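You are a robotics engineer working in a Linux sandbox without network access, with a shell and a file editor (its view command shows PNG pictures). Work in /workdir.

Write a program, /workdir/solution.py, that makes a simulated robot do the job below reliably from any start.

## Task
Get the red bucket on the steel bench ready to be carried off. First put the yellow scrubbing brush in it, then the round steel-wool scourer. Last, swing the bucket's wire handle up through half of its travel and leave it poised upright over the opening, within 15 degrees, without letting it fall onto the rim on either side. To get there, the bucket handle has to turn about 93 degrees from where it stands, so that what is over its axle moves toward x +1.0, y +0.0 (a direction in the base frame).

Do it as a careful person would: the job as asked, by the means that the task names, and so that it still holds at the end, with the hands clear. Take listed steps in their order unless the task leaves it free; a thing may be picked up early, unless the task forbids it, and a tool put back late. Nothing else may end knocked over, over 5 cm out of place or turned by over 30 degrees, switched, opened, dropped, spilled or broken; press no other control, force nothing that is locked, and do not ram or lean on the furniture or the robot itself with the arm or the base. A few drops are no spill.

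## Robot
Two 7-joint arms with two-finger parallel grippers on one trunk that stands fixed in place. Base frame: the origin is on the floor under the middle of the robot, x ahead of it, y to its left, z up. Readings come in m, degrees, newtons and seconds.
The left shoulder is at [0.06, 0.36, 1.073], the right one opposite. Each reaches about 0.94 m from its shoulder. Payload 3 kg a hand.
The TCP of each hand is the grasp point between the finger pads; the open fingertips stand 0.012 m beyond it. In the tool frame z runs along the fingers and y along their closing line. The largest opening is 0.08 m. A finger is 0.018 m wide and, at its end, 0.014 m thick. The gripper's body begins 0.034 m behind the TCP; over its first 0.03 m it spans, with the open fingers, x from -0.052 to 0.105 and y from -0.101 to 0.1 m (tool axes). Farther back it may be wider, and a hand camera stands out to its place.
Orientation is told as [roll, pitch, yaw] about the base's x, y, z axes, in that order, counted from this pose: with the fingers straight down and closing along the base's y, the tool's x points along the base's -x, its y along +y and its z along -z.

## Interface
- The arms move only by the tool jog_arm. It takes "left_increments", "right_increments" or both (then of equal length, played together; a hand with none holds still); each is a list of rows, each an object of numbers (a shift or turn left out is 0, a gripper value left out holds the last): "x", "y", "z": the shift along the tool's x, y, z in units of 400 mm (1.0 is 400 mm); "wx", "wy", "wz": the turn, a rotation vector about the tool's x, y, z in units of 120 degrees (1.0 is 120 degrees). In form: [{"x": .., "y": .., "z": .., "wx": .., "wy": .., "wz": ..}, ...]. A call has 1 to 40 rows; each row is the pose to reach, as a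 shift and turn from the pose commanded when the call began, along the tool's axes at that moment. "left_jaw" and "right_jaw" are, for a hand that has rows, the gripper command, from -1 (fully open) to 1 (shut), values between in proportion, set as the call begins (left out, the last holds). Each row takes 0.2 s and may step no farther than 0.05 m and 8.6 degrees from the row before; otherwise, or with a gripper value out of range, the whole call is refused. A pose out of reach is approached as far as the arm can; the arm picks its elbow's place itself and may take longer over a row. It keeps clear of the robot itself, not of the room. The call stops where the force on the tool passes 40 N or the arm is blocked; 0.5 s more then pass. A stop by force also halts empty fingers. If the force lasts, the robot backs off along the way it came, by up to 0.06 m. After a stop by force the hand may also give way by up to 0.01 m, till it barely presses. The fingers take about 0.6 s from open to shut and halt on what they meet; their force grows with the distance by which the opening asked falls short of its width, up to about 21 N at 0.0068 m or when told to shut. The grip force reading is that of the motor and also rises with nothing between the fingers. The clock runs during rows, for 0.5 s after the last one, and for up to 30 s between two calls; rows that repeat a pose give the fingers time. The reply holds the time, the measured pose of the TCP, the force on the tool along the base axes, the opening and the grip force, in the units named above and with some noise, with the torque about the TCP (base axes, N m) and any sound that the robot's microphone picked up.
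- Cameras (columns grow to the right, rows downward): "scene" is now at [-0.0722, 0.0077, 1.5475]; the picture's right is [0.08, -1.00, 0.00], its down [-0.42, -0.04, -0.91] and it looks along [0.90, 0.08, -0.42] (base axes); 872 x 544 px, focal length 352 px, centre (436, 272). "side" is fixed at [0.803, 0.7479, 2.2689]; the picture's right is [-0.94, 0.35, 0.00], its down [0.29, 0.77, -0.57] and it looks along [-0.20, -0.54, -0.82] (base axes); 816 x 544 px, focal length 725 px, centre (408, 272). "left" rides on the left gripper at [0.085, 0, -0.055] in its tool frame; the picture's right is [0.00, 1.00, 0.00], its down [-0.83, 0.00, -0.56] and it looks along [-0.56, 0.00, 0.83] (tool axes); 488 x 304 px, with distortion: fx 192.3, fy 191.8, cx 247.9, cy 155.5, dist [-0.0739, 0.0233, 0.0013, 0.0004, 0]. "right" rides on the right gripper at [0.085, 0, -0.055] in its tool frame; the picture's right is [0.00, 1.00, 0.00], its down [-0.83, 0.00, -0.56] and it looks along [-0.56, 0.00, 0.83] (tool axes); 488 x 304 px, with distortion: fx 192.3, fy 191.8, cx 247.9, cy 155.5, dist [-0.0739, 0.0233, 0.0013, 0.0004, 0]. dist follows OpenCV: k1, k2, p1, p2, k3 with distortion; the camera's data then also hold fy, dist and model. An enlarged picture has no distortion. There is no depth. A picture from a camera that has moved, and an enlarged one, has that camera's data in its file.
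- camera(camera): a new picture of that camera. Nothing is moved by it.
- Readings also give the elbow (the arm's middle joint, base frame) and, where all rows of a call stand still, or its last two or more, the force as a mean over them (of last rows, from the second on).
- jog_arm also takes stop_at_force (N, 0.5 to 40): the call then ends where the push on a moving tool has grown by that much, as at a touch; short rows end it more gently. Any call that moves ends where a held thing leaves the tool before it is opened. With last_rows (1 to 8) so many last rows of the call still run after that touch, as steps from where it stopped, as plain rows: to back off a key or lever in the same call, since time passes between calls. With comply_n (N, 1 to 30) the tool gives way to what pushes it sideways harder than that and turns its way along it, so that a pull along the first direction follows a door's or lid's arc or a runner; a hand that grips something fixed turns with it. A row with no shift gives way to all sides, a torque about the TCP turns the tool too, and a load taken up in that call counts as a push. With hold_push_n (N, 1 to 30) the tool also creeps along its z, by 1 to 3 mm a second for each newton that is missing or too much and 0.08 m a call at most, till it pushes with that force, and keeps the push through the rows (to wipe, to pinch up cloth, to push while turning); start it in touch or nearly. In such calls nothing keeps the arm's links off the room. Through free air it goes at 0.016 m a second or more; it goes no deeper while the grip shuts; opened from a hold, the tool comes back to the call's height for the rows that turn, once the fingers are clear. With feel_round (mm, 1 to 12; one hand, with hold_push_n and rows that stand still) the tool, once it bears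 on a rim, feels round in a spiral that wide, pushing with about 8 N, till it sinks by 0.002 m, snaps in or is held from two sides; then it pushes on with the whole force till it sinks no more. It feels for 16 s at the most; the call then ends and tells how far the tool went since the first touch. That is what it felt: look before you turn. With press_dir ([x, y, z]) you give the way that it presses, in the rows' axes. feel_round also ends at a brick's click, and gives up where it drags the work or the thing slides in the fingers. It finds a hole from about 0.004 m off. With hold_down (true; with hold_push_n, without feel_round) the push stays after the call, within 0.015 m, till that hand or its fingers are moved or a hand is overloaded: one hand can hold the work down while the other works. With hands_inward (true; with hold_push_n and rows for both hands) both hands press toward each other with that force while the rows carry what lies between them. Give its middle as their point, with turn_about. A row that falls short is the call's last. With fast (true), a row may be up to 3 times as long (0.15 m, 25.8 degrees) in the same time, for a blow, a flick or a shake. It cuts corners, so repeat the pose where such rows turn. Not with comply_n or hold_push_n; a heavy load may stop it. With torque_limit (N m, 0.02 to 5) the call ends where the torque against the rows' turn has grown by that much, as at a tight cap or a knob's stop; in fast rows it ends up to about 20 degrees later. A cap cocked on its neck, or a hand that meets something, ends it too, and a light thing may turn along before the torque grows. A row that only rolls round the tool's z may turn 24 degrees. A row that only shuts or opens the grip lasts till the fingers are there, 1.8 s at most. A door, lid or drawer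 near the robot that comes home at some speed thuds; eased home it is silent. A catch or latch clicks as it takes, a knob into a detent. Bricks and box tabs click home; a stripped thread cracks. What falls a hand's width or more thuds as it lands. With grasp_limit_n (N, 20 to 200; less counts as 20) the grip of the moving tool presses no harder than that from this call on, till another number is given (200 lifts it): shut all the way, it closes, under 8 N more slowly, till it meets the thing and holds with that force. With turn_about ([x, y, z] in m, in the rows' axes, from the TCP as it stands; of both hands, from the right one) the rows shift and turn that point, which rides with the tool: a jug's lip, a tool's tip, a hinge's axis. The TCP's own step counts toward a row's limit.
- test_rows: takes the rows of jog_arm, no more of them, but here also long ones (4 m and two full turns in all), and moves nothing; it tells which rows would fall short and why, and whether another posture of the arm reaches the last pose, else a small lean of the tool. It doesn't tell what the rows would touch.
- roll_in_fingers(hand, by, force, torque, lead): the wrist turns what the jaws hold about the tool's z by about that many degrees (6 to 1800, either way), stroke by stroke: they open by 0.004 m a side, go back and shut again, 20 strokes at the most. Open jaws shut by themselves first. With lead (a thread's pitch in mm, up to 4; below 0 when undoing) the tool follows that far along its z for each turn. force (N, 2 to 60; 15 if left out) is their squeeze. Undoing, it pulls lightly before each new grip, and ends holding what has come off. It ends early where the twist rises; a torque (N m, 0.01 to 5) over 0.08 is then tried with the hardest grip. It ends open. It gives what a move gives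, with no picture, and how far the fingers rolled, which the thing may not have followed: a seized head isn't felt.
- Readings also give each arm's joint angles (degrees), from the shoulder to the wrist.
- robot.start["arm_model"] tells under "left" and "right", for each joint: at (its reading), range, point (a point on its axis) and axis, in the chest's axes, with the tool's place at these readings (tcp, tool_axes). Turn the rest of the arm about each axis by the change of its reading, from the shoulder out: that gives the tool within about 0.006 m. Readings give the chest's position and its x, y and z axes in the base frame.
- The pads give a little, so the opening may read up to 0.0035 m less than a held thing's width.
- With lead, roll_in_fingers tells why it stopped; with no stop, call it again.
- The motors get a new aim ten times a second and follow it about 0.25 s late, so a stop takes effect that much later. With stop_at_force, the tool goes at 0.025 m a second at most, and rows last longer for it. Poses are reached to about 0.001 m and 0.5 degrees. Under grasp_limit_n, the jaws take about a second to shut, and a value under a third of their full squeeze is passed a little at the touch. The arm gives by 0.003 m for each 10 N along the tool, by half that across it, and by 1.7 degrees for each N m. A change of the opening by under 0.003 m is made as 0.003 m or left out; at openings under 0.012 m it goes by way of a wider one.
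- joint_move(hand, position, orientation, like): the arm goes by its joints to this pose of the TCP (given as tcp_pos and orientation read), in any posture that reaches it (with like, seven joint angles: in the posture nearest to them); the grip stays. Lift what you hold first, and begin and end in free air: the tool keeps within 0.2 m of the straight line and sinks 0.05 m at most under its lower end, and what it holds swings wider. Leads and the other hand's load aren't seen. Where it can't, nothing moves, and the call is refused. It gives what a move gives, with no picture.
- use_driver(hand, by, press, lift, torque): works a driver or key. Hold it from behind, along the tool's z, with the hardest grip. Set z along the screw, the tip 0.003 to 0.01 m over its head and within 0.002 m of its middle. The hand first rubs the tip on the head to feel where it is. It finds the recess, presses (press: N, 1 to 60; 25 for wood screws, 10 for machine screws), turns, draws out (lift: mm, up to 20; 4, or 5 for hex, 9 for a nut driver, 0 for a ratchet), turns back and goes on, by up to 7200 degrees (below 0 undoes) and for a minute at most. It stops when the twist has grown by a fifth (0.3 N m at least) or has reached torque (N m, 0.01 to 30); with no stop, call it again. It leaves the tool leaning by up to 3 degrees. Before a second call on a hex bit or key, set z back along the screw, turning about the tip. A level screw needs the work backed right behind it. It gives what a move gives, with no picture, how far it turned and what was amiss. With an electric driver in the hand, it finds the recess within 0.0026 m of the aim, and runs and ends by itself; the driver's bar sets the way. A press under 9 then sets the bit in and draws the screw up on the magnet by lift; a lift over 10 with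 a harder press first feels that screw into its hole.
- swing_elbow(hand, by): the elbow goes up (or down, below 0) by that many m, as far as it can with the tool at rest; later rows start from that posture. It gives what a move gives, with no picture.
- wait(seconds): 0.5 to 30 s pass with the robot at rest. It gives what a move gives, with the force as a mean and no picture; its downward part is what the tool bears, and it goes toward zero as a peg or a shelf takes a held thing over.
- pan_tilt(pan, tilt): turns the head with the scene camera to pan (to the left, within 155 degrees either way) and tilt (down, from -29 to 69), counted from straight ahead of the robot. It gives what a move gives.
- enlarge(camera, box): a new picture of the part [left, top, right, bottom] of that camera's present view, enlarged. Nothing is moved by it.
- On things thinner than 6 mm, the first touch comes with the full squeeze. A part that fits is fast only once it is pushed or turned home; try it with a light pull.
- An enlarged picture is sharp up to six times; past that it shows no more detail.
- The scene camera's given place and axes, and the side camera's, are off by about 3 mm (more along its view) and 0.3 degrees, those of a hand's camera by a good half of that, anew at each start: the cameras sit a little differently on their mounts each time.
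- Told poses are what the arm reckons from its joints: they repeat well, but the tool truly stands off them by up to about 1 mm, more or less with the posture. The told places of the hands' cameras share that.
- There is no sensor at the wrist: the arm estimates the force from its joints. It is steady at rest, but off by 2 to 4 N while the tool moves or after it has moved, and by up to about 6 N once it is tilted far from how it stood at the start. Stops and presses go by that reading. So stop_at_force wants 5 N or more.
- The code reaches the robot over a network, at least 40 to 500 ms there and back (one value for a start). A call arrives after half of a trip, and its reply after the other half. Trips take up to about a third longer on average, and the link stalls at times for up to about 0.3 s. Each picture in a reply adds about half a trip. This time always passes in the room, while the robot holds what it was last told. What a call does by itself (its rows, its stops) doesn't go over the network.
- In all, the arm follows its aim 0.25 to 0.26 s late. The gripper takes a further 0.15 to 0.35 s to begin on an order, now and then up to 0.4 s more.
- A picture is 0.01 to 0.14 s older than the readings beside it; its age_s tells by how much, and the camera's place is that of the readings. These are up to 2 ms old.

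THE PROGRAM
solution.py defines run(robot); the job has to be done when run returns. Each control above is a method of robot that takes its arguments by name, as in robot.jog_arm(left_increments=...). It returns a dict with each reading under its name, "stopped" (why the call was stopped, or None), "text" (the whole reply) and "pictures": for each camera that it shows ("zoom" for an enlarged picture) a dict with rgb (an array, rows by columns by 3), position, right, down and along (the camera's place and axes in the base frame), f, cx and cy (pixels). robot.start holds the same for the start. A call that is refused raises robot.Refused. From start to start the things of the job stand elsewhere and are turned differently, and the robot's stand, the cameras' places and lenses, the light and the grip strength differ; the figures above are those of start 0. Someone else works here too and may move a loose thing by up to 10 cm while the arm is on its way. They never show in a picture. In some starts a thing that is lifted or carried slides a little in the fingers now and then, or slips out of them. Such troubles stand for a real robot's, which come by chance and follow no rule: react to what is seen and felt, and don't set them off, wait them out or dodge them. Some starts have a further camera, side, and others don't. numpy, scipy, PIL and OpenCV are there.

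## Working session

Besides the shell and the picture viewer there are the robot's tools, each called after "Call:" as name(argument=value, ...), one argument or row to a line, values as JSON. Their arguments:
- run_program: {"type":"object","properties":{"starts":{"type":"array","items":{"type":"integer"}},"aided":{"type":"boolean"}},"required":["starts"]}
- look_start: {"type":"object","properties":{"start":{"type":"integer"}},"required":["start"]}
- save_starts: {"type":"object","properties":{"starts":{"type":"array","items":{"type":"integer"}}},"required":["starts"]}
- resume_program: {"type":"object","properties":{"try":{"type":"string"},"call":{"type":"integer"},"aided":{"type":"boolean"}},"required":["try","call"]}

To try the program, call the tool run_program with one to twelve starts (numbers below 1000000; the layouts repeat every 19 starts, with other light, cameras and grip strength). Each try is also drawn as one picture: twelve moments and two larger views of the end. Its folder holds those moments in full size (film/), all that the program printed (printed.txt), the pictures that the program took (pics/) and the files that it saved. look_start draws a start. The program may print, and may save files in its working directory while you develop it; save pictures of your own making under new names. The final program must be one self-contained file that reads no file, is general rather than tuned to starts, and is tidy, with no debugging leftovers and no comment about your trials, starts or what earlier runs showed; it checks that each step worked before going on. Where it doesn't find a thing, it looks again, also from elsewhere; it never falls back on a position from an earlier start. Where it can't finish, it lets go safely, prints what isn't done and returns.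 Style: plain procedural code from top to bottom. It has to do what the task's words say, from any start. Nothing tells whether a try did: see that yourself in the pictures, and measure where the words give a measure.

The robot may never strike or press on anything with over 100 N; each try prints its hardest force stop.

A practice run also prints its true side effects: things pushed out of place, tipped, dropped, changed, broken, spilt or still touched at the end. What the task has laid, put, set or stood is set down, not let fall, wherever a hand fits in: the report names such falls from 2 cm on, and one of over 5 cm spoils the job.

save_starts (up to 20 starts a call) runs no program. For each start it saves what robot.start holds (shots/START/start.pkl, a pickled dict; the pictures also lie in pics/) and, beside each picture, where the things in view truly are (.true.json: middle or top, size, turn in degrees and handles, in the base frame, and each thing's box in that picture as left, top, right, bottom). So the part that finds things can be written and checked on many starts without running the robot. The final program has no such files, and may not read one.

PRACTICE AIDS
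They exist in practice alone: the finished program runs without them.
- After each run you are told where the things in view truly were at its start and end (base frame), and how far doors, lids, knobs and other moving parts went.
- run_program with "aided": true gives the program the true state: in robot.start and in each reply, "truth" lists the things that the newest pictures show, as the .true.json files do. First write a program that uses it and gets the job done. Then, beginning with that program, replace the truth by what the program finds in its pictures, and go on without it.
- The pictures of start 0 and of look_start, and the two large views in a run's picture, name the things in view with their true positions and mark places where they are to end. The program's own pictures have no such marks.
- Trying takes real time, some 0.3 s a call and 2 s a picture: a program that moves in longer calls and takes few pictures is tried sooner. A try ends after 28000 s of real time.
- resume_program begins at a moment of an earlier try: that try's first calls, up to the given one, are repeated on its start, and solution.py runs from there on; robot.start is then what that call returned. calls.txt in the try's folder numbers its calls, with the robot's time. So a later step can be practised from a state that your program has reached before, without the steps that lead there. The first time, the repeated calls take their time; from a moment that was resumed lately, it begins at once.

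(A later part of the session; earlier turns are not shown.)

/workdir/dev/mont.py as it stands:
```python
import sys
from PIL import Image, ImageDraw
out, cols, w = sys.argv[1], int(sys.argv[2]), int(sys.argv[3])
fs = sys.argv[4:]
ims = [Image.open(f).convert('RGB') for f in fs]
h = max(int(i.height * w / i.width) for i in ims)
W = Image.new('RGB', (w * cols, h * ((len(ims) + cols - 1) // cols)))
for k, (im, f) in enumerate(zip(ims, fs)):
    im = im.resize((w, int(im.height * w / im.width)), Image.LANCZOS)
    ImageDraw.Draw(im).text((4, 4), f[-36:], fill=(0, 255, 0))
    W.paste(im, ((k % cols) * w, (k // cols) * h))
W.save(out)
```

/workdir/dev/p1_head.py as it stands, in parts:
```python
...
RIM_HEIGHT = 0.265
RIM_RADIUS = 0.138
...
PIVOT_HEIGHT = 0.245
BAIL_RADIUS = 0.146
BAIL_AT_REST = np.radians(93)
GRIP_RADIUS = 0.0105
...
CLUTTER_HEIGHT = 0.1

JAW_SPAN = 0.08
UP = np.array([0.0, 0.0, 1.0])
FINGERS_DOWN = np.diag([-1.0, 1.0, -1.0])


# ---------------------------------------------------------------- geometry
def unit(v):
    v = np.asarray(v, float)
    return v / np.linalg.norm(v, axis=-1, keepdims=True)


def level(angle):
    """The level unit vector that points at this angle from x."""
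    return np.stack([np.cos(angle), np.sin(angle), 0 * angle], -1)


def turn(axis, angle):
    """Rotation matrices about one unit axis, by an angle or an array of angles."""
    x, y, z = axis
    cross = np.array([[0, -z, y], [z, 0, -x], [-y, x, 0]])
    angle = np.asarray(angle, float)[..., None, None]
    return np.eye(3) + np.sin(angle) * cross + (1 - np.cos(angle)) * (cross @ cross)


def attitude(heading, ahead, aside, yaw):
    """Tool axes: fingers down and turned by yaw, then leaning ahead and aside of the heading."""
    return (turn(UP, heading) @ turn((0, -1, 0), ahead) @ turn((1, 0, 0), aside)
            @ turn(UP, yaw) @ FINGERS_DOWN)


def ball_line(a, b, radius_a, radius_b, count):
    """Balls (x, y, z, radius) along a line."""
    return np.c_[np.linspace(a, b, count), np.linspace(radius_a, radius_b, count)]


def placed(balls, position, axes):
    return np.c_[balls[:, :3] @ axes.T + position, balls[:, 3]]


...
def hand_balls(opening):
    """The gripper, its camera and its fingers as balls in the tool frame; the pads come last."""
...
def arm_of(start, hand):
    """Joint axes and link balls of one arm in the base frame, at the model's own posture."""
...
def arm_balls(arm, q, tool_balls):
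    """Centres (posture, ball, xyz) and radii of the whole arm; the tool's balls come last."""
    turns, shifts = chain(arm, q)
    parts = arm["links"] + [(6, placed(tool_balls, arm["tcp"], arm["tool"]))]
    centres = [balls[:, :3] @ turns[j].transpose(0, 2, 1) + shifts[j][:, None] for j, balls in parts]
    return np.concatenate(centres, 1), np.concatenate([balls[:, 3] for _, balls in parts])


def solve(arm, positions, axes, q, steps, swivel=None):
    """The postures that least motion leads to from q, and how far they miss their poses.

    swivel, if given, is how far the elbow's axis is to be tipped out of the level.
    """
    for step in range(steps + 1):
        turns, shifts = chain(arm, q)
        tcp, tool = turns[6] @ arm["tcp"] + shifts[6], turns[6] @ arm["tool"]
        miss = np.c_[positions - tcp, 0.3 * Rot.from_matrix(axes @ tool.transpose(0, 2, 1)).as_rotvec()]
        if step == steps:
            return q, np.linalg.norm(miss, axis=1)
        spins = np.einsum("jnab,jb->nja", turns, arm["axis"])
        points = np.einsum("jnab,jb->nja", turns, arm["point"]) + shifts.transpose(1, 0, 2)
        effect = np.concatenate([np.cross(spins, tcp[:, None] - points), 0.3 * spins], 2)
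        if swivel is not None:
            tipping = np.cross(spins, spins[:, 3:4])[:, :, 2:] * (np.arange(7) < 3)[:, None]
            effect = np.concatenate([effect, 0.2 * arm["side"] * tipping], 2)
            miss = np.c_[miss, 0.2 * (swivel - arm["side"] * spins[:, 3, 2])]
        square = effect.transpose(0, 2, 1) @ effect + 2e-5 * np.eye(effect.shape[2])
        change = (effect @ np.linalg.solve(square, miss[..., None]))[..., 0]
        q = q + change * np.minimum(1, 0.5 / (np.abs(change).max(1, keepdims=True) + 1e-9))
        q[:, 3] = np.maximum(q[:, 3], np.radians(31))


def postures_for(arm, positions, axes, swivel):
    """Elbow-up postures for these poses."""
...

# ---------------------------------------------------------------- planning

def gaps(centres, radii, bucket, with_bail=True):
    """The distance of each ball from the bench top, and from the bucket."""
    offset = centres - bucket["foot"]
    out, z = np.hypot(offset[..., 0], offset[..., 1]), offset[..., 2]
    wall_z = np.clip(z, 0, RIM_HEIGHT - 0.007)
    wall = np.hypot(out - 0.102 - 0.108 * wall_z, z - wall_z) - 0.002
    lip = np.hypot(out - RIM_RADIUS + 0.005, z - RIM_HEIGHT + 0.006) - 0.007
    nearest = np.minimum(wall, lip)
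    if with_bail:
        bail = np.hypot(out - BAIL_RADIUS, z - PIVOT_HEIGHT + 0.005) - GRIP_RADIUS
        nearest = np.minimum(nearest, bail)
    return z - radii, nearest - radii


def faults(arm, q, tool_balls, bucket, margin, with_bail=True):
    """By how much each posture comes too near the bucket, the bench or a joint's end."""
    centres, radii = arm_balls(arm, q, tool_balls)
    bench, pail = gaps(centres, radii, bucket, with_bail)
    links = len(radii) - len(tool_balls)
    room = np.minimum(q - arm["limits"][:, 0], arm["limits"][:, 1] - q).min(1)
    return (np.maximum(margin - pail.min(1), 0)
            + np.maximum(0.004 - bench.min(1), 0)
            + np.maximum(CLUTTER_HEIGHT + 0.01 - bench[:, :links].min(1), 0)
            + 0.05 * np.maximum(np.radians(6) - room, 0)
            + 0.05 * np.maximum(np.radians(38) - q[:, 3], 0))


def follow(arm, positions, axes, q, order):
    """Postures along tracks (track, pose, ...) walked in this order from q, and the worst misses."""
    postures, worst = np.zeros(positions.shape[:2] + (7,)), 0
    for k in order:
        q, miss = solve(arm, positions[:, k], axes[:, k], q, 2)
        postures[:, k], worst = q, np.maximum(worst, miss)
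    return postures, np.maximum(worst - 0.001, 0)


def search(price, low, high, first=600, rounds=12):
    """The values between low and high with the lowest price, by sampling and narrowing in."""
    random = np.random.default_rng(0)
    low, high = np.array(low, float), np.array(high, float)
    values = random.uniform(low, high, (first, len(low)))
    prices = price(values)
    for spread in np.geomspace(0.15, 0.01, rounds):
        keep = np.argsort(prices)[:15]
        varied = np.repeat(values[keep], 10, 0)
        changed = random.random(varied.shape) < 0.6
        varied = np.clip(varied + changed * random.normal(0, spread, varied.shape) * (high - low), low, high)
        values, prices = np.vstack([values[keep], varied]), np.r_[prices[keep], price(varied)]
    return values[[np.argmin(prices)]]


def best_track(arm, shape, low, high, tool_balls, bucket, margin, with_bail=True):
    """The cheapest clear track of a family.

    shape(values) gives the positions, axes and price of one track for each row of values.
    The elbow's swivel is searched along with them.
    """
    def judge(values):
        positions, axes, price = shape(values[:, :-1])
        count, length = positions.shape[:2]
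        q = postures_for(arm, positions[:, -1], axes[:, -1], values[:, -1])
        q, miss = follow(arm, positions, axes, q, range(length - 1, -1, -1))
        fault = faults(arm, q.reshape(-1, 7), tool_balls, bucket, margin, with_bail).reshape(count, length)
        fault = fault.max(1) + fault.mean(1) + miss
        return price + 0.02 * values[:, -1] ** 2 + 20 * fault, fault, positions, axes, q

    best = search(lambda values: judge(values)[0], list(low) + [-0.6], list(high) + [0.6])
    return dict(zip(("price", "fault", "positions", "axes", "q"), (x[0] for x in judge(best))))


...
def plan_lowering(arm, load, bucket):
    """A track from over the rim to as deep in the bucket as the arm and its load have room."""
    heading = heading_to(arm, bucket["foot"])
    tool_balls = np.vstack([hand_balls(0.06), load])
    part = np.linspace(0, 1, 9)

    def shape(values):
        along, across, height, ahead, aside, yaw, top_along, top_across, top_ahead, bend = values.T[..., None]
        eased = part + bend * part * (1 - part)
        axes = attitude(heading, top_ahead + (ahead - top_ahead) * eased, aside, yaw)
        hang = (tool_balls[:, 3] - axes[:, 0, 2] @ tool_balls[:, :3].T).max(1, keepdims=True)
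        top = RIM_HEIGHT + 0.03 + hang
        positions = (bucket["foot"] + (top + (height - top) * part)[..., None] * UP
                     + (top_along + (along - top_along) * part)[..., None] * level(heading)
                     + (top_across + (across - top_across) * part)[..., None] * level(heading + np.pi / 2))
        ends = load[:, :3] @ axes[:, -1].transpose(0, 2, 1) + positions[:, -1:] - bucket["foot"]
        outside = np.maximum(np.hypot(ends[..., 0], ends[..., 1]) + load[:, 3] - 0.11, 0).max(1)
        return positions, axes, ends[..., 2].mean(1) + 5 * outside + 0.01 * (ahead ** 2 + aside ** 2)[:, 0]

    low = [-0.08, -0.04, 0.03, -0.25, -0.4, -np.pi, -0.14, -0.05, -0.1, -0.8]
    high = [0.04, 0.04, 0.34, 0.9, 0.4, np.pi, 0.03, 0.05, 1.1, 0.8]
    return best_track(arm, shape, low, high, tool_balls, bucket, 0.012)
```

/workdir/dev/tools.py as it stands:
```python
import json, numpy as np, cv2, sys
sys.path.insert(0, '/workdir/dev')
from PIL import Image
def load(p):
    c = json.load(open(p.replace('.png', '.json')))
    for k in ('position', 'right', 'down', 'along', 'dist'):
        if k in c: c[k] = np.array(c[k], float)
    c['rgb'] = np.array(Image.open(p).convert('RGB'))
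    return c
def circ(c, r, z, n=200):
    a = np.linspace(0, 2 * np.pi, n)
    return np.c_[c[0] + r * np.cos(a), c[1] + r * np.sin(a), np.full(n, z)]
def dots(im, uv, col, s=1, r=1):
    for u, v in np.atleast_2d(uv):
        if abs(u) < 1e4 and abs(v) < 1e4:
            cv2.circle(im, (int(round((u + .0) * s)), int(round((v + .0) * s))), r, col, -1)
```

```bash
cd /workdir; python3 - <<'EOF'
import re
s=open('dev/p1_head.py').read()
s=s[:s.index('# ---------------------------------------------------------------- planning')]
s=s.replace('''def attitude(heading, ahead, aside, yaw):
    """Tool axes: fingers down and turned by yaw, then leaning ahead and aside of the heading."""
    return (turn(UP, heading) @ turn((0, -1, 0), ahead) @ turn((1, 0, 0), aside)
            @ turn(UP, yaw) @ FINGERS_DOWN)
''','''def attitude(heading, ahead, aside, yaw=0.0):
    """Tool axes: fingers down and turned by yaw, then leaning ahead and aside of the heading.

    With no yaw, the fingers close squarely on a level bar that lies along the heading.
    """
    return (turn(UP, heading) @ turn((1, 0, 0), aside) @ turn((0, -1, 0), ahead)
            @ turn(UP, yaw) @ FINGERS_DOWN)
''')
open('dev/p1_head.py','w').write(s)
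EOF
cat > dev/p2_plan.py <<'EOF'
# ---------------------------------------------------------------- planning

def bail_direction(bucket, angle):
    """From the pivot toward the grip; the angle counts from upright toward the handle's resting side."""
    angle = np.asarray(angle, float)[..., None]
    return np.sin(angle) * level(bucket["facing"]) + np.cos(angle) * UP


def grip_point(bucket, angle):
    return bucket["foot"] + PIVOT_HEIGHT * UP + BAIL_RADIUS * bail_direction(bucket, angle)


def gaps(centres, radii, bucket, with_bail):
    """The distance of each ball from the bench top, and from the bucket."""
    offset = centres - bucket["foot"]
    out, z = np.hypot(offset[..., 0], offset[..., 1]), offset[..., 2]
    wall_z = np.clip(z, 0, RIM_HEIGHT - 0.007)
    wall = np.hypot(out - 0.102 - 0.108 * wall_z, z - wall_z) - 0.002
    lip = np.hypot(out - RIM_RADIUS + 0.005, z - RIM_HEIGHT + 0.006) - 0.007
    nearest = np.minimum(wall, lip)
    if with_bail:
        offset = offset - PIVOT_HEIGHT * UP
        across = offset @ bail_direction(bucket, bucket["bail"] + np.pi / 2)
        within = np.sqrt(np.maximum((offset ** 2).sum(-1) - across ** 2, 0))
        nearest = np.minimum(nearest, np.hypot(within - BAIL_RADIUS, across) - GRIP_RADIUS)
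    return z - radii, nearest - radii


def faults(arm, q, tool_balls, bucket, margin, with_bail=True):
    """By how much each posture comes too near the bucket, the bench or a joint's end.

    The fingers, which have to go close to things, get less margin than the rest.
    """
    centres, radii = arm_balls(arm, q, tool_balls)
    bench, pail = gaps(centres, radii, bucket, with_bail)
    links = len(radii) - len(tool_balls)
    margins = np.full(len(radii), margin)
    margins[-FINGER_BALLS:] = 0.002
    room = np.minimum(q - arm["limits"][:, 0], arm["limits"][:, 1] - q).min(1)
    return (np.maximum(margins - pail, 0).max(1)
            + np.maximum(margins - bench, 0).max(1)
            + np.maximum(CLUTTER_HEIGHT + 0.01 - bench[:, :links].min(1), 0)
            + 0.05 * np.maximum(np.radians(6) - room, 0)
            + 0.05 * np.maximum(np.radians(40) - q[:, 3], 0))


def follow(arm, positions, axes, q, order):
    """Postures along tracks (track, pose, ...) walked in this order from q, and the worst misses."""
    postures, worst = np.zeros(positions.shape[:2] + (7,)), 0
    for k in order:
        q, miss = solve(arm, positions[:, k], axes[:, k], q, 2)
        postures[:, k], worst = q, np.maximum(worst, miss)
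    return postures, np.maximum(worst - 0.001, 0)


def search(price, low, high):
    """The values between low and high with the lowest price, by sampling and narrowing in."""
    random = np.random.default_rng(0)
    low, high = np.array(low, float), np.array(high, float)
    values = random.uniform(low, high, (1200, len(low)))
    prices = price(values)
    for spread in np.geomspace(0.2, 0.006, 26):
        keep = np.argsort(prices)[:20]
        varied = np.repeat(values[keep], 8, 0)
        varied += (random.random(varied.shape) < 0.4) * random.normal(0, spread, varied.shape) * (high - low)
        varied = np.clip(varied, low, high)
        values, prices = np.vstack([values[keep], varied]), np.r_[prices[keep], price(varied)]
    return values[[np.argmin(prices)]]


def best_track(arm, shape, low, high, tool_balls, bucket, margin, with_bail=True):
    """The cheapest clear track of a family.

    shape(values) gives the positions, axes and price of one track for each row of values.
    The elbow's swivel is searched along with them.
    """
    def judge(values):
        positions, axes, price = shape(values[:, :-1])
        count, length = positions.shape[:2]
        q = postures_for(arm, positions[:, -1], axes[:, -1], values[:, -1])
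        q, miss = follow(arm, positions, axes, q, range(length - 1, -1, -1))
        fault = faults(arm, q.reshape(-1, 7), tool_balls, bucket, margin, with_bail).reshape(count, length)
        fault = fault.max(1) + miss + 0.2 * fault.mean(1)
        wrist_twist = np.abs(q[:, -1, 6]) + np.abs(q[:, -1, 4])
        return price + 0.02 * values[:, -1] ** 2 + 0.002 * wrist_twist + 20 * fault, fault, positions, axes, q

    best = search(lambda values: judge(values)[0], list(low) + [-0.6], list(high) + [0.6])
    track = dict(zip(("price", "fault", "positions", "axes", "q"), (x[0] for x in judge(best))))
    return dict(track, arm=arm)


def heading_to(arm, point):
    return np.arctan2(*(point - arm["point"][0])[1::-1])


def hang_of(balls, axes):
    """How far the lowest of these tool balls hangs below the TCP, for each attitude."""
    return (balls[:, 3] - axes[..., 2, :] @ balls[:, :3].T).max(-1)


def plan_grasp(arm, grasp, bucket, blocked):
    """A track from above the bucket's height down to a grasp; its last poses run straight.

    Attitudes in which the hand was blocked before are avoided.
    """
    heading = heading_to(arm, grasp["point"])
    tool_balls = hand_balls(grasp["opening"])
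    upper = np.r_[np.linspace(1, 0, 7), 0, 0]
    straight = np.r_[np.ones(7), 0.5, 0]

    def shape(values):
        yaw, ahead, aside, slant, top_along, top_across, top_ahead, top_aside = values.T
        if grasp["bar"] is not None:
            yaw = grasp["bar"] + np.pi * (yaw < 0)
        final = attitude(yaw, ahead, aside)
        lean = attitude(heading, top_ahead[:, None] * upper, top_aside[:, None] * upper) @ attitude(heading, 0, 0).T
        axes = lean @ final[:, None]
        near = grasp["point"] + STANDOFF * unit(UP * (1 - slant[:, None]) - final[:, :, 2] * slant[:, None])
        top = (grasp["point"] + top_along[:, None] * level(heading) + top_across[:, None] * level(heading + np.pi / 2))
        load = (grasp["balls"][:, :3] - grasp["point"]) @ final
        load_hang = (grasp["balls"][:, 3] - (load @ axes[:, 0, 2, :, None])[..., 0]).max(1)
        top[:, 2] = bucket["foot"][2] + RIM_HEIGHT + 0.03 + np.maximum(hang_of(tool_balls, axes[:, 0]), load_hang)
        positions = (grasp["point"] + straight[:, None] * (near - grasp["point"])[:, None]
                     + upper[:, None] * (top - near)[:, None])
        body_height = grasp["point"][2] - bucket["foot"][2] - hang_of(tool_balls[:-FINGER_BALLS], final)
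        price = (0.1 * ahead ** 2 + 0.25 * aside ** 2 + 0.02 * (top_ahead ** 2 + top_aside ** 2)
                 + 0.5 * (top_along ** 2 + top_across ** 2) + 0.003 * (1 - slant)
                 + 0.5 * np.maximum(CLUTTER_HEIGHT - body_height, 0))
        for other in blocked:
            price += 0.3 * np.maximum(0.9 - Rot.from_matrix(other.T @ final).magnitude(), 0)
        # The load rises with the hand and has to stay off the bucket as well.
        carried = load[:, None] @ axes.transpose(0, 1, 3, 2) + positions[:, :, None]
        load_gap = gaps(carried, grasp["balls"][:, 3], bucket, True)[1].min(2)
        return positions, axes, price + 10 * np.maximum(0.015 - load_gap[:, :-3], 0).max(1)

    low = [-np.pi, -0.8, -0.55, 0, -0.22, -0.12, -0.3, -0.4]
    high = [np.pi, 0.8, 0.55, 1, 0.05, 0.12, 0.6, 0.4]
    return best_track(arm, shape, low, high, tool_balls, bucket, 0.014)


def plan_lowering(arm, load, bucket):
    """A track from over the rim to as deep in the bucket as the arm and its load have room."""
    heading = heading_to(arm, bucket["foot"])
    tool_balls = np.vstack([load, hand_balls(0.06)])
    part = np.linspace(0, 1, 10)

    def shape(values):
        along, across, height, ahead, aside, yaw, top_along, top_across, top_ahead, bend = values.T[..., None]
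        eased = part + bend * part * (1 - part)
        axes = attitude(heading, top_ahead + (ahead - top_ahead) * eased, aside, yaw)
        top = RIM_HEIGHT + 0.03 + hang_of(tool_balls, axes[:, :1])
        positions = (bucket["foot"] + (top + (height - top) * part)[..., None] * UP
                     + (top_along + (along - top_along) * part)[..., None] * level(heading)
                     + (top_across + (across - top_across) * part)[..., None] * level(heading + np.pi / 2))
        ends = load[:, :3] @ axes[:, -1].transpose(0, 2, 1) + positions[:, -1:] - bucket["foot"]
        outside = np.maximum(np.hypot(ends[..., 0], ends[..., 1]) + load[:, 3] - 0.1, 0).max(1)
        price = ends[..., 2].mean(1) + 2 * outside + 0.02 * (ahead ** 2 + aside ** 2 + top_ahead ** 2)[:, 0]
        return positions, axes, price

    low = [-0.08, -0.04, 0.03, -0.25, -0.4, -np.pi, -0.14, -0.05, -0.1, -0.8]
    high = [0.04, 0.04, 0.3, 0.8, 0.4, np.pi, 0.03, 0.05, 1.1, 0.8]
    return best_track(arm, shape, low, high, tool_balls, bucket, 0.012)


def plan_swing(arm, bucket):
    """A track that brings a finger under the grip and carries it up to upright.

    The fingers point about at the handle's axle all the way, so that the grip lies on a pad.
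    """
    part = np.r_[0, 0, np.linspace(0, 1, 11)]
    angle = bucket["bail"] * (1 - part)
    back = np.r_[0.11, 0.05, np.clip(0.004 - 0.02 * part[2:], 0, None)]
    sense = np.where(bucket["bail"] < 0, -1, 1)

    def shape(values):
        flip, first, last, first_skew, last_skew = values.T[..., None]
        side = np.where(flip < 0, -1, 1)
        off_radial = first + (last - first) * part
        skew = first_skew + (last_skew - first_skew) * part
        axes = attitude(bucket["facing"] + side * np.pi / 2, skew, side * (angle + off_radial))
        lifting = axes[..., 1] * np.sign(axes[..., 1] @ level(bucket["facing"] + np.pi) * np.cos(angle)
                                         + axes[..., 2, 1] * np.sin(angle))[..., None] * sense
        slack = CAGE_OPENING / 2 - GRIP_RADIUS - 0.004 * (np.arange(len(part)) < 3)
        positions = grip_point(bucket, angle) - back[:, None] * axes[..., 2] + slack[:, None] * lifting
        price = 0.3 * first ** 2 + 0.05 * last ** 2 + 0.05 * (first_skew ** 2 + last_skew ** 2)
        return positions, axes, price[:, 0]

    low, high = [-1, -0.6, 0.0, -0.45, -0.45], [1, 0.8, 0.85, 0.45, 0.45]
    return best_track(arm, shape, low, high, hand_balls(CAGE_OPENING), bucket, 0.012, with_bail=False)


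EOF
python3 - <<'EOF'
s=open('/workdir/dev/p1_head.py').read()
s=s.replace('JAW_SPAN = 0.08\n','JAW_SPAN = 0.08\nCAGE_OPENING = 0.05\nSTANDOFF = 0.06\nFINGER_BALLS = 6\n')
open('/workdir/dev/p1_head.py','w').write(s)
EOF
cat > dev/t_plan.py <<'EOF'
import sys,pickle,json,time; sys.path.insert(0,'dev')
exec(open('dev/p1_head.py').read()+open('dev/p2_plan.py').read())
np.set_printoptions(precision=3,suppress=True,linewidth=200)
brush=np.vstack([ball_line((-0.07,y,z),(0.07,y,z),0.013,0.013,6) for y in(-0.019,0.019) for z in (0.013,0.03)]+[ball_line((-0.05,0,0.075),(0.05,0,0.075),0.011,0.011,4)])
sc=np.array([[0.019*np.cos(a),0.019*np.sin(a),0.0175,0.0175] for a in np.arange(6)*np.pi/3])
tilt=lambda R:np.degrees(np.arccos(-R[2,2]))
def show(n,t,t0): print(i,n,t['arm']['hand'],'price %.3f fault %.4f tilt %.0f->%.0f'%(t['price'],t['fault'],tilt(t['axes'][0]),tilt(t['axes'][-1])),'top',t['positions'][0]-t['positions'][-1],np.degrees(t['q'][0]).round().astype(int),np.degrees(t['q'][-1]).round().astype(int),'%.1fs'%(time.time()-t0))
for i in [int(a) for a in sys.argv[2:]] or range(19):
    s=pickle.load(open(f'shots/{i}/start.pkl','rb'))
    T={t['name']:t for t in json.load(open(f'shots/{i}/pics/000_scene.true.json'))['things']}
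    b={'foot':np.array(T['bucket']['centre'][:2]+[0.855]),'facing':np.pi,'bail':BAIL_AT_REST}
    L,R=arm_of(s,'left'),arm_of(s,'right')
    if 'b' in sys.argv[1]:
        t=T['scrubbing brush']; f=np.array(t['centre'][:2]+[0.855]); y=np.radians(t['yaw']); t0=time.time()
        show('brush',plan_grasp(R,dict(point=f+0.075*UP,bar=y,opening=0.06,balls=placed(brush,f,turn(UP,y))),b,[]),t0)
    if 's' in sys.argv[1]:
        t=T['steel scourer']; f=np.array(t['centre'][:2]+[0.855]); t0=time.time()
        show('scour',plan_grasp(L,dict(point=f+0.021*UP,bar=None,opening=0.08,balls=placed(sc,f,np.eye(3))),b,[]),t0)
    if 'h' in sys.argv[1]:
        for A in (L,R):
            t0=time.time(); show('swing',plan_swing(A,b),t0)
EOF
python3 dev/t_plan.py s; python3 dev/t_plan.py b 1 3 9 12 13; python3 dev/t_plan.py h 0 1 3 10 12 17
```

```text
0 scour left price 0.024 fault 0.0000 tilt 3->2 top [0.001 0.002 0.295] [  3  -3   3 107  -1  79 -19] [  3  16   2 130  -2  36 -18] 1.8s
1 scour left price 0.023 fault 0.0000 tilt 2->2 top [-0.002 -0.002  0.295] [12 31  0 59  1 91  0] [12 41  0 88  0 53  0] 1.8s
2 scour left price 0.039 fault 0.0000 tilt 16->10 top [-0.045  0.043  0.297] [-11  -8  13 115  16  62 -31] [ -3  23  13 122   0  26 -20] 1.8s
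3 scour left price 0.051 fault 0.0000 tilt 21->13 top [0.    0.021 0.298] [-54  36  76  89 -25  64 -47] [-37  50  51 101 -48  41 -34] 1.7s
4 scour left price 0.030 fault 0.0000 tilt 6->5 top [-0.003  0.008  0.297] [ -3  45  22  40 -15  91  95] [ -7  54  21  67 -14  61  97] 1.6s
5 scour left price 0.023 fault 0.0000 tilt 4->2 top [-0.004  0.003  0.297] [ -8  -5   0 110   4  72  -2] [ -7  18   0 126   0  37   0] 1.8s
6 scour left price 0.248 fault 0.0094 tilt 36->26 top [-0.016 -0.023  0.3  ] [  -9   50   14   41    0   55 -179] [  -5   72    7   40   -7   42 -180] 1.6s
7 scour left price 0.146 fault 0.0040 tilt 19->20 top [-0.082  0.043  0.296] [-107   46  143  141  -36   64   54] [-32  20  49 141 -65  12  76] 1.8s
8 scour left price 0.432 fault 0.0180 tilt 40->23 top [-0.035  0.098  0.302] [ -50  -23   46  129   60   51 -109] [-19  26  34 128   3  12 -67] 1.8s
9 scour left price 0.023 fault 0.0000 tilt 1->2 top [0.003 0.007 0.296] [-5 27  7 66 -2 87 -2] [-4 38  6 92 -5 52  0] 1.7s
10 scour left price 0.182 fault 0.0062 tilt 37->23 top [-0.019  0.02   0.3  ] [ -23   46   26   51   -6   51 -184] [ -13   72   16   40  -15   46 -182] 1.8s
11 scour left price 0.023 fault 0.0000 tilt 2->2 top [-0.005  0.001  0.296] [  8   9   0  92  -2  80 -15] [  8  26   0 112  -1  43 -15] 1.8s
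12 scour left price 0.023 fault 0.0000 tilt 4->2 top [-0.001  0.     0.296] [ 8 26 -1 66 -2 90  1] [ 7 37  0 95  0 50  0] 1.7s
13 scour left price 0.032 fault 0.0000 tilt 12->5 top [-0.003  0.036  0.297] [ -7   2   9 103   8  65 -38] [ -2  25   9 116   0  36 -31] 1.8s
14 scour left price 0.030 fault 0.0000 tilt 5->2 top [-0.003  0.004  0.297] [-41  19  54  87 -11  79  42] [-31  38  40 105 -30  50  53] 1.8s
15 scour left price 0.043 fault 0.0000 tilt 16->10 top [-0.011  0.055  0.297] [-39  21  56  88  -5  70 -48] [-21  42  39 100 -27  41 -34] 1.7s
16 scour left price 0.033 fault 0.0000 tilt 11->7 top [-0.058  0.048  0.297] [-22   3  24 100  10  76  63] [-10  34  21 103  -7  47  75] 1.8s
17 scour left price 0.023 fault 0.0000 tilt 2->2 top [-0.     0.002  0.296] [ 5 28 -1 64 -1 89  0] [ 4 39  0 91  0 52  0] 1.7s
18 scour left price 0.023 fault 0.0000 tilt 1->2 top [-0.001  0.005  0.295] [  3  -8  -2 112   0  76   0] [  3  14  -1 133   0  35   0] 1.6s
1 brush right price 0.004 fault 0.0000 tilt 12->2 top [-0.04   0.005  0.298] [ -6  40   0  41  -1  88 -78] [ -7  59   0  47   0  72 -78] 1.8s
3 brush right price 0.005 fault 0.0000 tilt 5->4 top [-0.005 -0.006  0.296] [ -2  36  27  47 -10 100 -69] [ -7  37  24  90 -13  55 -67] 1.9s
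9 brush right price 0.002 fault 0.0000 tilt 2->1 top [-0.003 -0.001  0.297] [ 10  38   0  40   0  99 -46] [ 10  38   0  84   0  57 -46] 1.9s
12 brush right price 0.003 fault 0.0000 tilt 0->0 top [-0.001  0.     0.295] [-15  32   0  49   0  98 -89] [-15  34   0  91   0  55 -89] 1.7s
13 brush right price 0.001 fault 0.0000 tilt 0->0 top [-0.     0.001  0.296] [ 19  16   0  75   0  90 -23] [ 19  24   0 107   0  49 -23] 1.7s
0 swing left price 0.060 fault 0.0000 tilt 68->9 top [-0.258 -0.005 -0.103] [ 12 -31  25 150 -87  27  24] [ 18  37   2  40   7 100 -69] 2.0s
0 swing right price 0.087 fault 0.0002 tilt 69->29 top [-0.25  -0.04  -0.107] [  61  -10  -14  133 -113   26   41] [ 29  42   6  40  11  74 -61] 2.0s
1 swing left price 0.302 fault 0.0122 tilt 82->53 top [-0.263 -0.    -0.139] [116  72 -94 125 -24  -9   6] [ 25  53   3  33   3  41 -77] 2.0s
1 swing right price 0.127 fault 0.0011 tilt 66->42 top [-0.249 -0.028 -0.108] [112  28 -98 136 -33 -25 -28] [ 22  46  -2  39   1  53 -74] 2.0s
3 swing left price 0.059 fault 0.0000 tilt 68->1 top [-0.258  0.001 -0.103] [ 23 -33  25 152 -81  33  23] [ 26  31   1  49   0 100 -63] 1.9s
3 swing right price 0.062 fault 0.0000 tilt 69->16 top [-0.258 -0.016 -0.104] [ 34 -20  20 142 -91  37  31] [ 27  38   7  40   9  94 -57] 1.9s
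10 swing left price 0.089 fault 0.0009 tilt 67->23 top [-0.257 -0.    -0.106] [  18  -17    4  139 -110   21   31] [ 11  41   5  39   4  79 -77] 2.1s
10 swing right price 0.508 fault 0.0226 tilt 89->54 top [-0.265 -0.001 -0.153] [  59   18   -2  111 -112   64   45] [ 24  56  30  32 -34  43 -59] 2.0s
12 swing left price 0.114 fault 0.0018 tilt 70->36 top [-0.255  0.023 -0.113] [  90  -12  -53  130 -118   30   35] [ 23  44   1  38  10  63 -74] 1.9s
12 swing right price 0.113 fault 0.0015 tilt 68->36 top [-0.254 -0.025 -0.11 ] [  82  -10  -48  129 -117   25   35] [ 22  44   3  38   8  63 -74] 1.9s
17 swing left price 0.054 fault 0.0005 tilt 74->17 top [-0.262  0.016 -0.113] [-20 -62  66 159 -21  -9 -11] [  2  31  39  59  -5  86 -55] 2.0s
17 swing right price 0.059 fault 0.0000 tilt 68->6 top [-0.258 -0.006 -0.103] [ 27 -26  25 146 -83  37  26] [ 26  37   6  40   1 100 -59] 2.0s
```

```bash
cd /workdir
cat > dev/t_dbg.py <<'EOF'
import sys; sys.argv=['x','','99']
src=open('dev/t_plan.py').read(); exec(src[:src.index('for i in [int')])
def setup(k):
    global s,T,b,L,R,i
    i=k; s=pickle.load(open(f'shots/{i}/start.pkl','rb'))
    T={t['name']:t for t in json.load(open(f'shots/{i}/pics/000_scene.true.json'))['things']}
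    b={'foot':np.array(T['bucket']['centre'][:2]+[0.855]),'facing':np.pi,'bail':BAIL_AT_REST}
    L,R=arm_of(s,'left'),arm_of(s,'right')
def why(t,tb,wb=True):
    C,r=arm_balls(t['arm'],t['q'],tb); be,pa=gaps(C,r,b,wb); nl=len(r)-len(tb)
    for k in range(len(C)):
        print('  ',k,'pail %.3f #%d'%(pa[k,:-6].min(),pa[k,:-6].argmin()-nl),'fing %.3f'%pa[k,-6:].min(),'bench %.3f #%d'%(be[k,:-6].min(),be[k,:-6].argmin()-nl),'links %.3f'%be[k,:nl].min(),np.degrees(t['q'][k]).round().astype(int))
if __name__=='__main__':
    for k in (8,):
        setup(k); f=np.array(T['steel scourer']['centre'][:2]+[0.855])
        for A in (L,R):
            t=plan_grasp(A,dict(point=f+0.021*UP,bar=None,opening=0.08,balls=placed(sc,f,np.eye(3))),b,[]); show('sc',t,time.time()); why(t,hand_balls(0.08)); print(t['axes'][-1].T)
    setup(0); t=plan_swing(L,b); why(t,hand_balls(0.05),False)
EOF
python3 dev/t_dbg.py
```

```text
8 sc left price 0.432 fault 0.0180 tilt 40->23 top [-0.035  0.098  0.302] [ -50  -23   46  129   60   51 -109] [-19  26  34 128   3  12 -67] 0.0s
   0 pail 0.146 #20 fing 0.106 bench 0.133 #-49 links 0.133 [ -50  -23   46  129   60   51 -109]
   1 pail 0.108 #24 fing 0.069 bench 0.133 #-49 links 0.133 [ -50  -20   51  130   58   47 -108]
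   2 pail 0.069 #28 fing 0.039 bench 0.133 #-49 links 0.133 [ -52  -15   56  131   55   41 -106]
   3 pail 0.033 #32 fing 0.033 bench 0.133 #-49 links 0.133 [ -52   -7   61  132   48   33 -101]
   4 pail 0.014 #105 fing 0.042 bench 0.133 #-49 links 0.133 [-48   3  60 133  34  25 -91]
   5 pail 0.023 #106 fing 0.036 bench 0.110 #100 links 0.133 [-39  11  52 133  20  20 -80]
   6 pail 0.019 #105 fing 0.027 bench 0.073 #100 links 0.133 [-29  17  43 131   9  18 -71]
   7 pail 0.011 #105 fing 0.019 bench 0.045 #100 links 0.132 [-24  22  38 130   5  15 -69]
   8 pail 0.003 #105 fing 0.010 bench 0.018 #100 links 0.104 [-19  26  34 128   3  12 -67]
[[-0.239  0.903 -0.358]
 [ 0.938  0.31   0.156]
 [ 0.252 -0.299 -0.921]]
8 sc right price 0.449 fault 0.0189 tilt 34->23 top [-0.092  0.052  0.299] [ 58  46   3  41 -35  86 101] [ 46  65   4  45 -29  70  98] 0.0s
   0 pail 0.146 #16 fing 0.108 bench 0.133 #-49 links 0.133 [ 58  46   3  41 -35  86 101]
   1 pail 0.109 #16 fing 0.079 bench 0.133 #-49 links 0.133 [ 56  45   3  47 -34  83 102]
   2 pail 0.071 #103 fing 0.058 bench 0.133 #-49 links 0.133 [ 54  46   4  51 -33  80 102]
   3 pail 0.034 #105 fing 0.054 bench 0.133 #-49 links 0.133 [ 52  48   4  52 -32  77 102]
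   4 pail 0.014 #105 fing 0.063 bench 0.133 #-49 links 0.133 [ 51  52   4  52 -31  76 101]
   5 pail 0.022 #106 fing 0.059 bench 0.108 #100 links 0.133 [ 49  56   5  49 -30  75 100]
   6 pail 0.018 #105 fing 0.051 bench 0.070 #100 links 0.133 [ 48  61   5  45 -29  75  98]
   7 pail 0.010 #105 fing 0.043 bench 0.042 #100 links 0.131 [ 47  63   5  46 -29  72  98]
   8 pail 0.002 #105 fing 0.036 bench 0.014 #100 links 0.103 [ 46  65   4  45 -29  70  98]
[[-0.702  0.591 -0.398]
 [ 0.639  0.769  0.015]
 [ 0.315 -0.244 -0.917]]
   0 pail 0.141 #24 fing 0.096 bench 0.133 #-49 links 0.133 [ 12 -31  25 150 -87  27  24]
   1 pail 0.081 #24 fing 0.038 bench 0.133 #-49 links 0.133 [   8  -20   25  143 -100   28   33]
   2 pail 0.035 #24 fing 0.003 bench 0.133 #-49 links 0.133 [   6  -11   24  138 -107   30   37]
   3 pail 0.042 #16 fing 0.009 bench 0.133 #-49 links 0.133 [  7 -13  20 136 -91  22  18]
   4 pail 0.049 #12 fing 0.002 bench 0.133 #-49 links 0.133 [ 11 -13  15 134 -69  20  -4]
   5 pail 0.059 #52 fing 0.018 bench 0.133 #-49 links 0.133 [ 17 -13   9 132 -48  23 -25]
   6 pail 0.070 #48 fing 0.039 bench 0.133 #-49 links 0.133 [ 22 -11   5 126 -31  30 -41]
   7 pail 0.083 #44 fing 0.060 bench 0.133 #-49 links 0.133 [ 24  -8   3 119 -19  38 -52]
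   8 pail 0.097 #44 fing 0.081 bench 0.133 #-49 links 0.133 [ 24  -3   2 109 -10  48 -60]
   9 pail 0.113 #44 fing 0.101 bench 0.133 #-49 links 0.133 [ 24   3   1  98  -4  59 -65]
   10 pail 0.130 #44 fing 0.121 bench 0.133 #-49 links 0.133 [ 22  10   1  85   1  70 -68]
   11 pail 0.148 #44 fing 0.140 bench 0.133 #-49 links 0.133 [ 20  20   1  68   5  82 -70]
   12 pail 0.147 #100 fing 0.140 bench 0.133 #-49 links 0.133 [ 18  37   2  40   7 100 -69]
```

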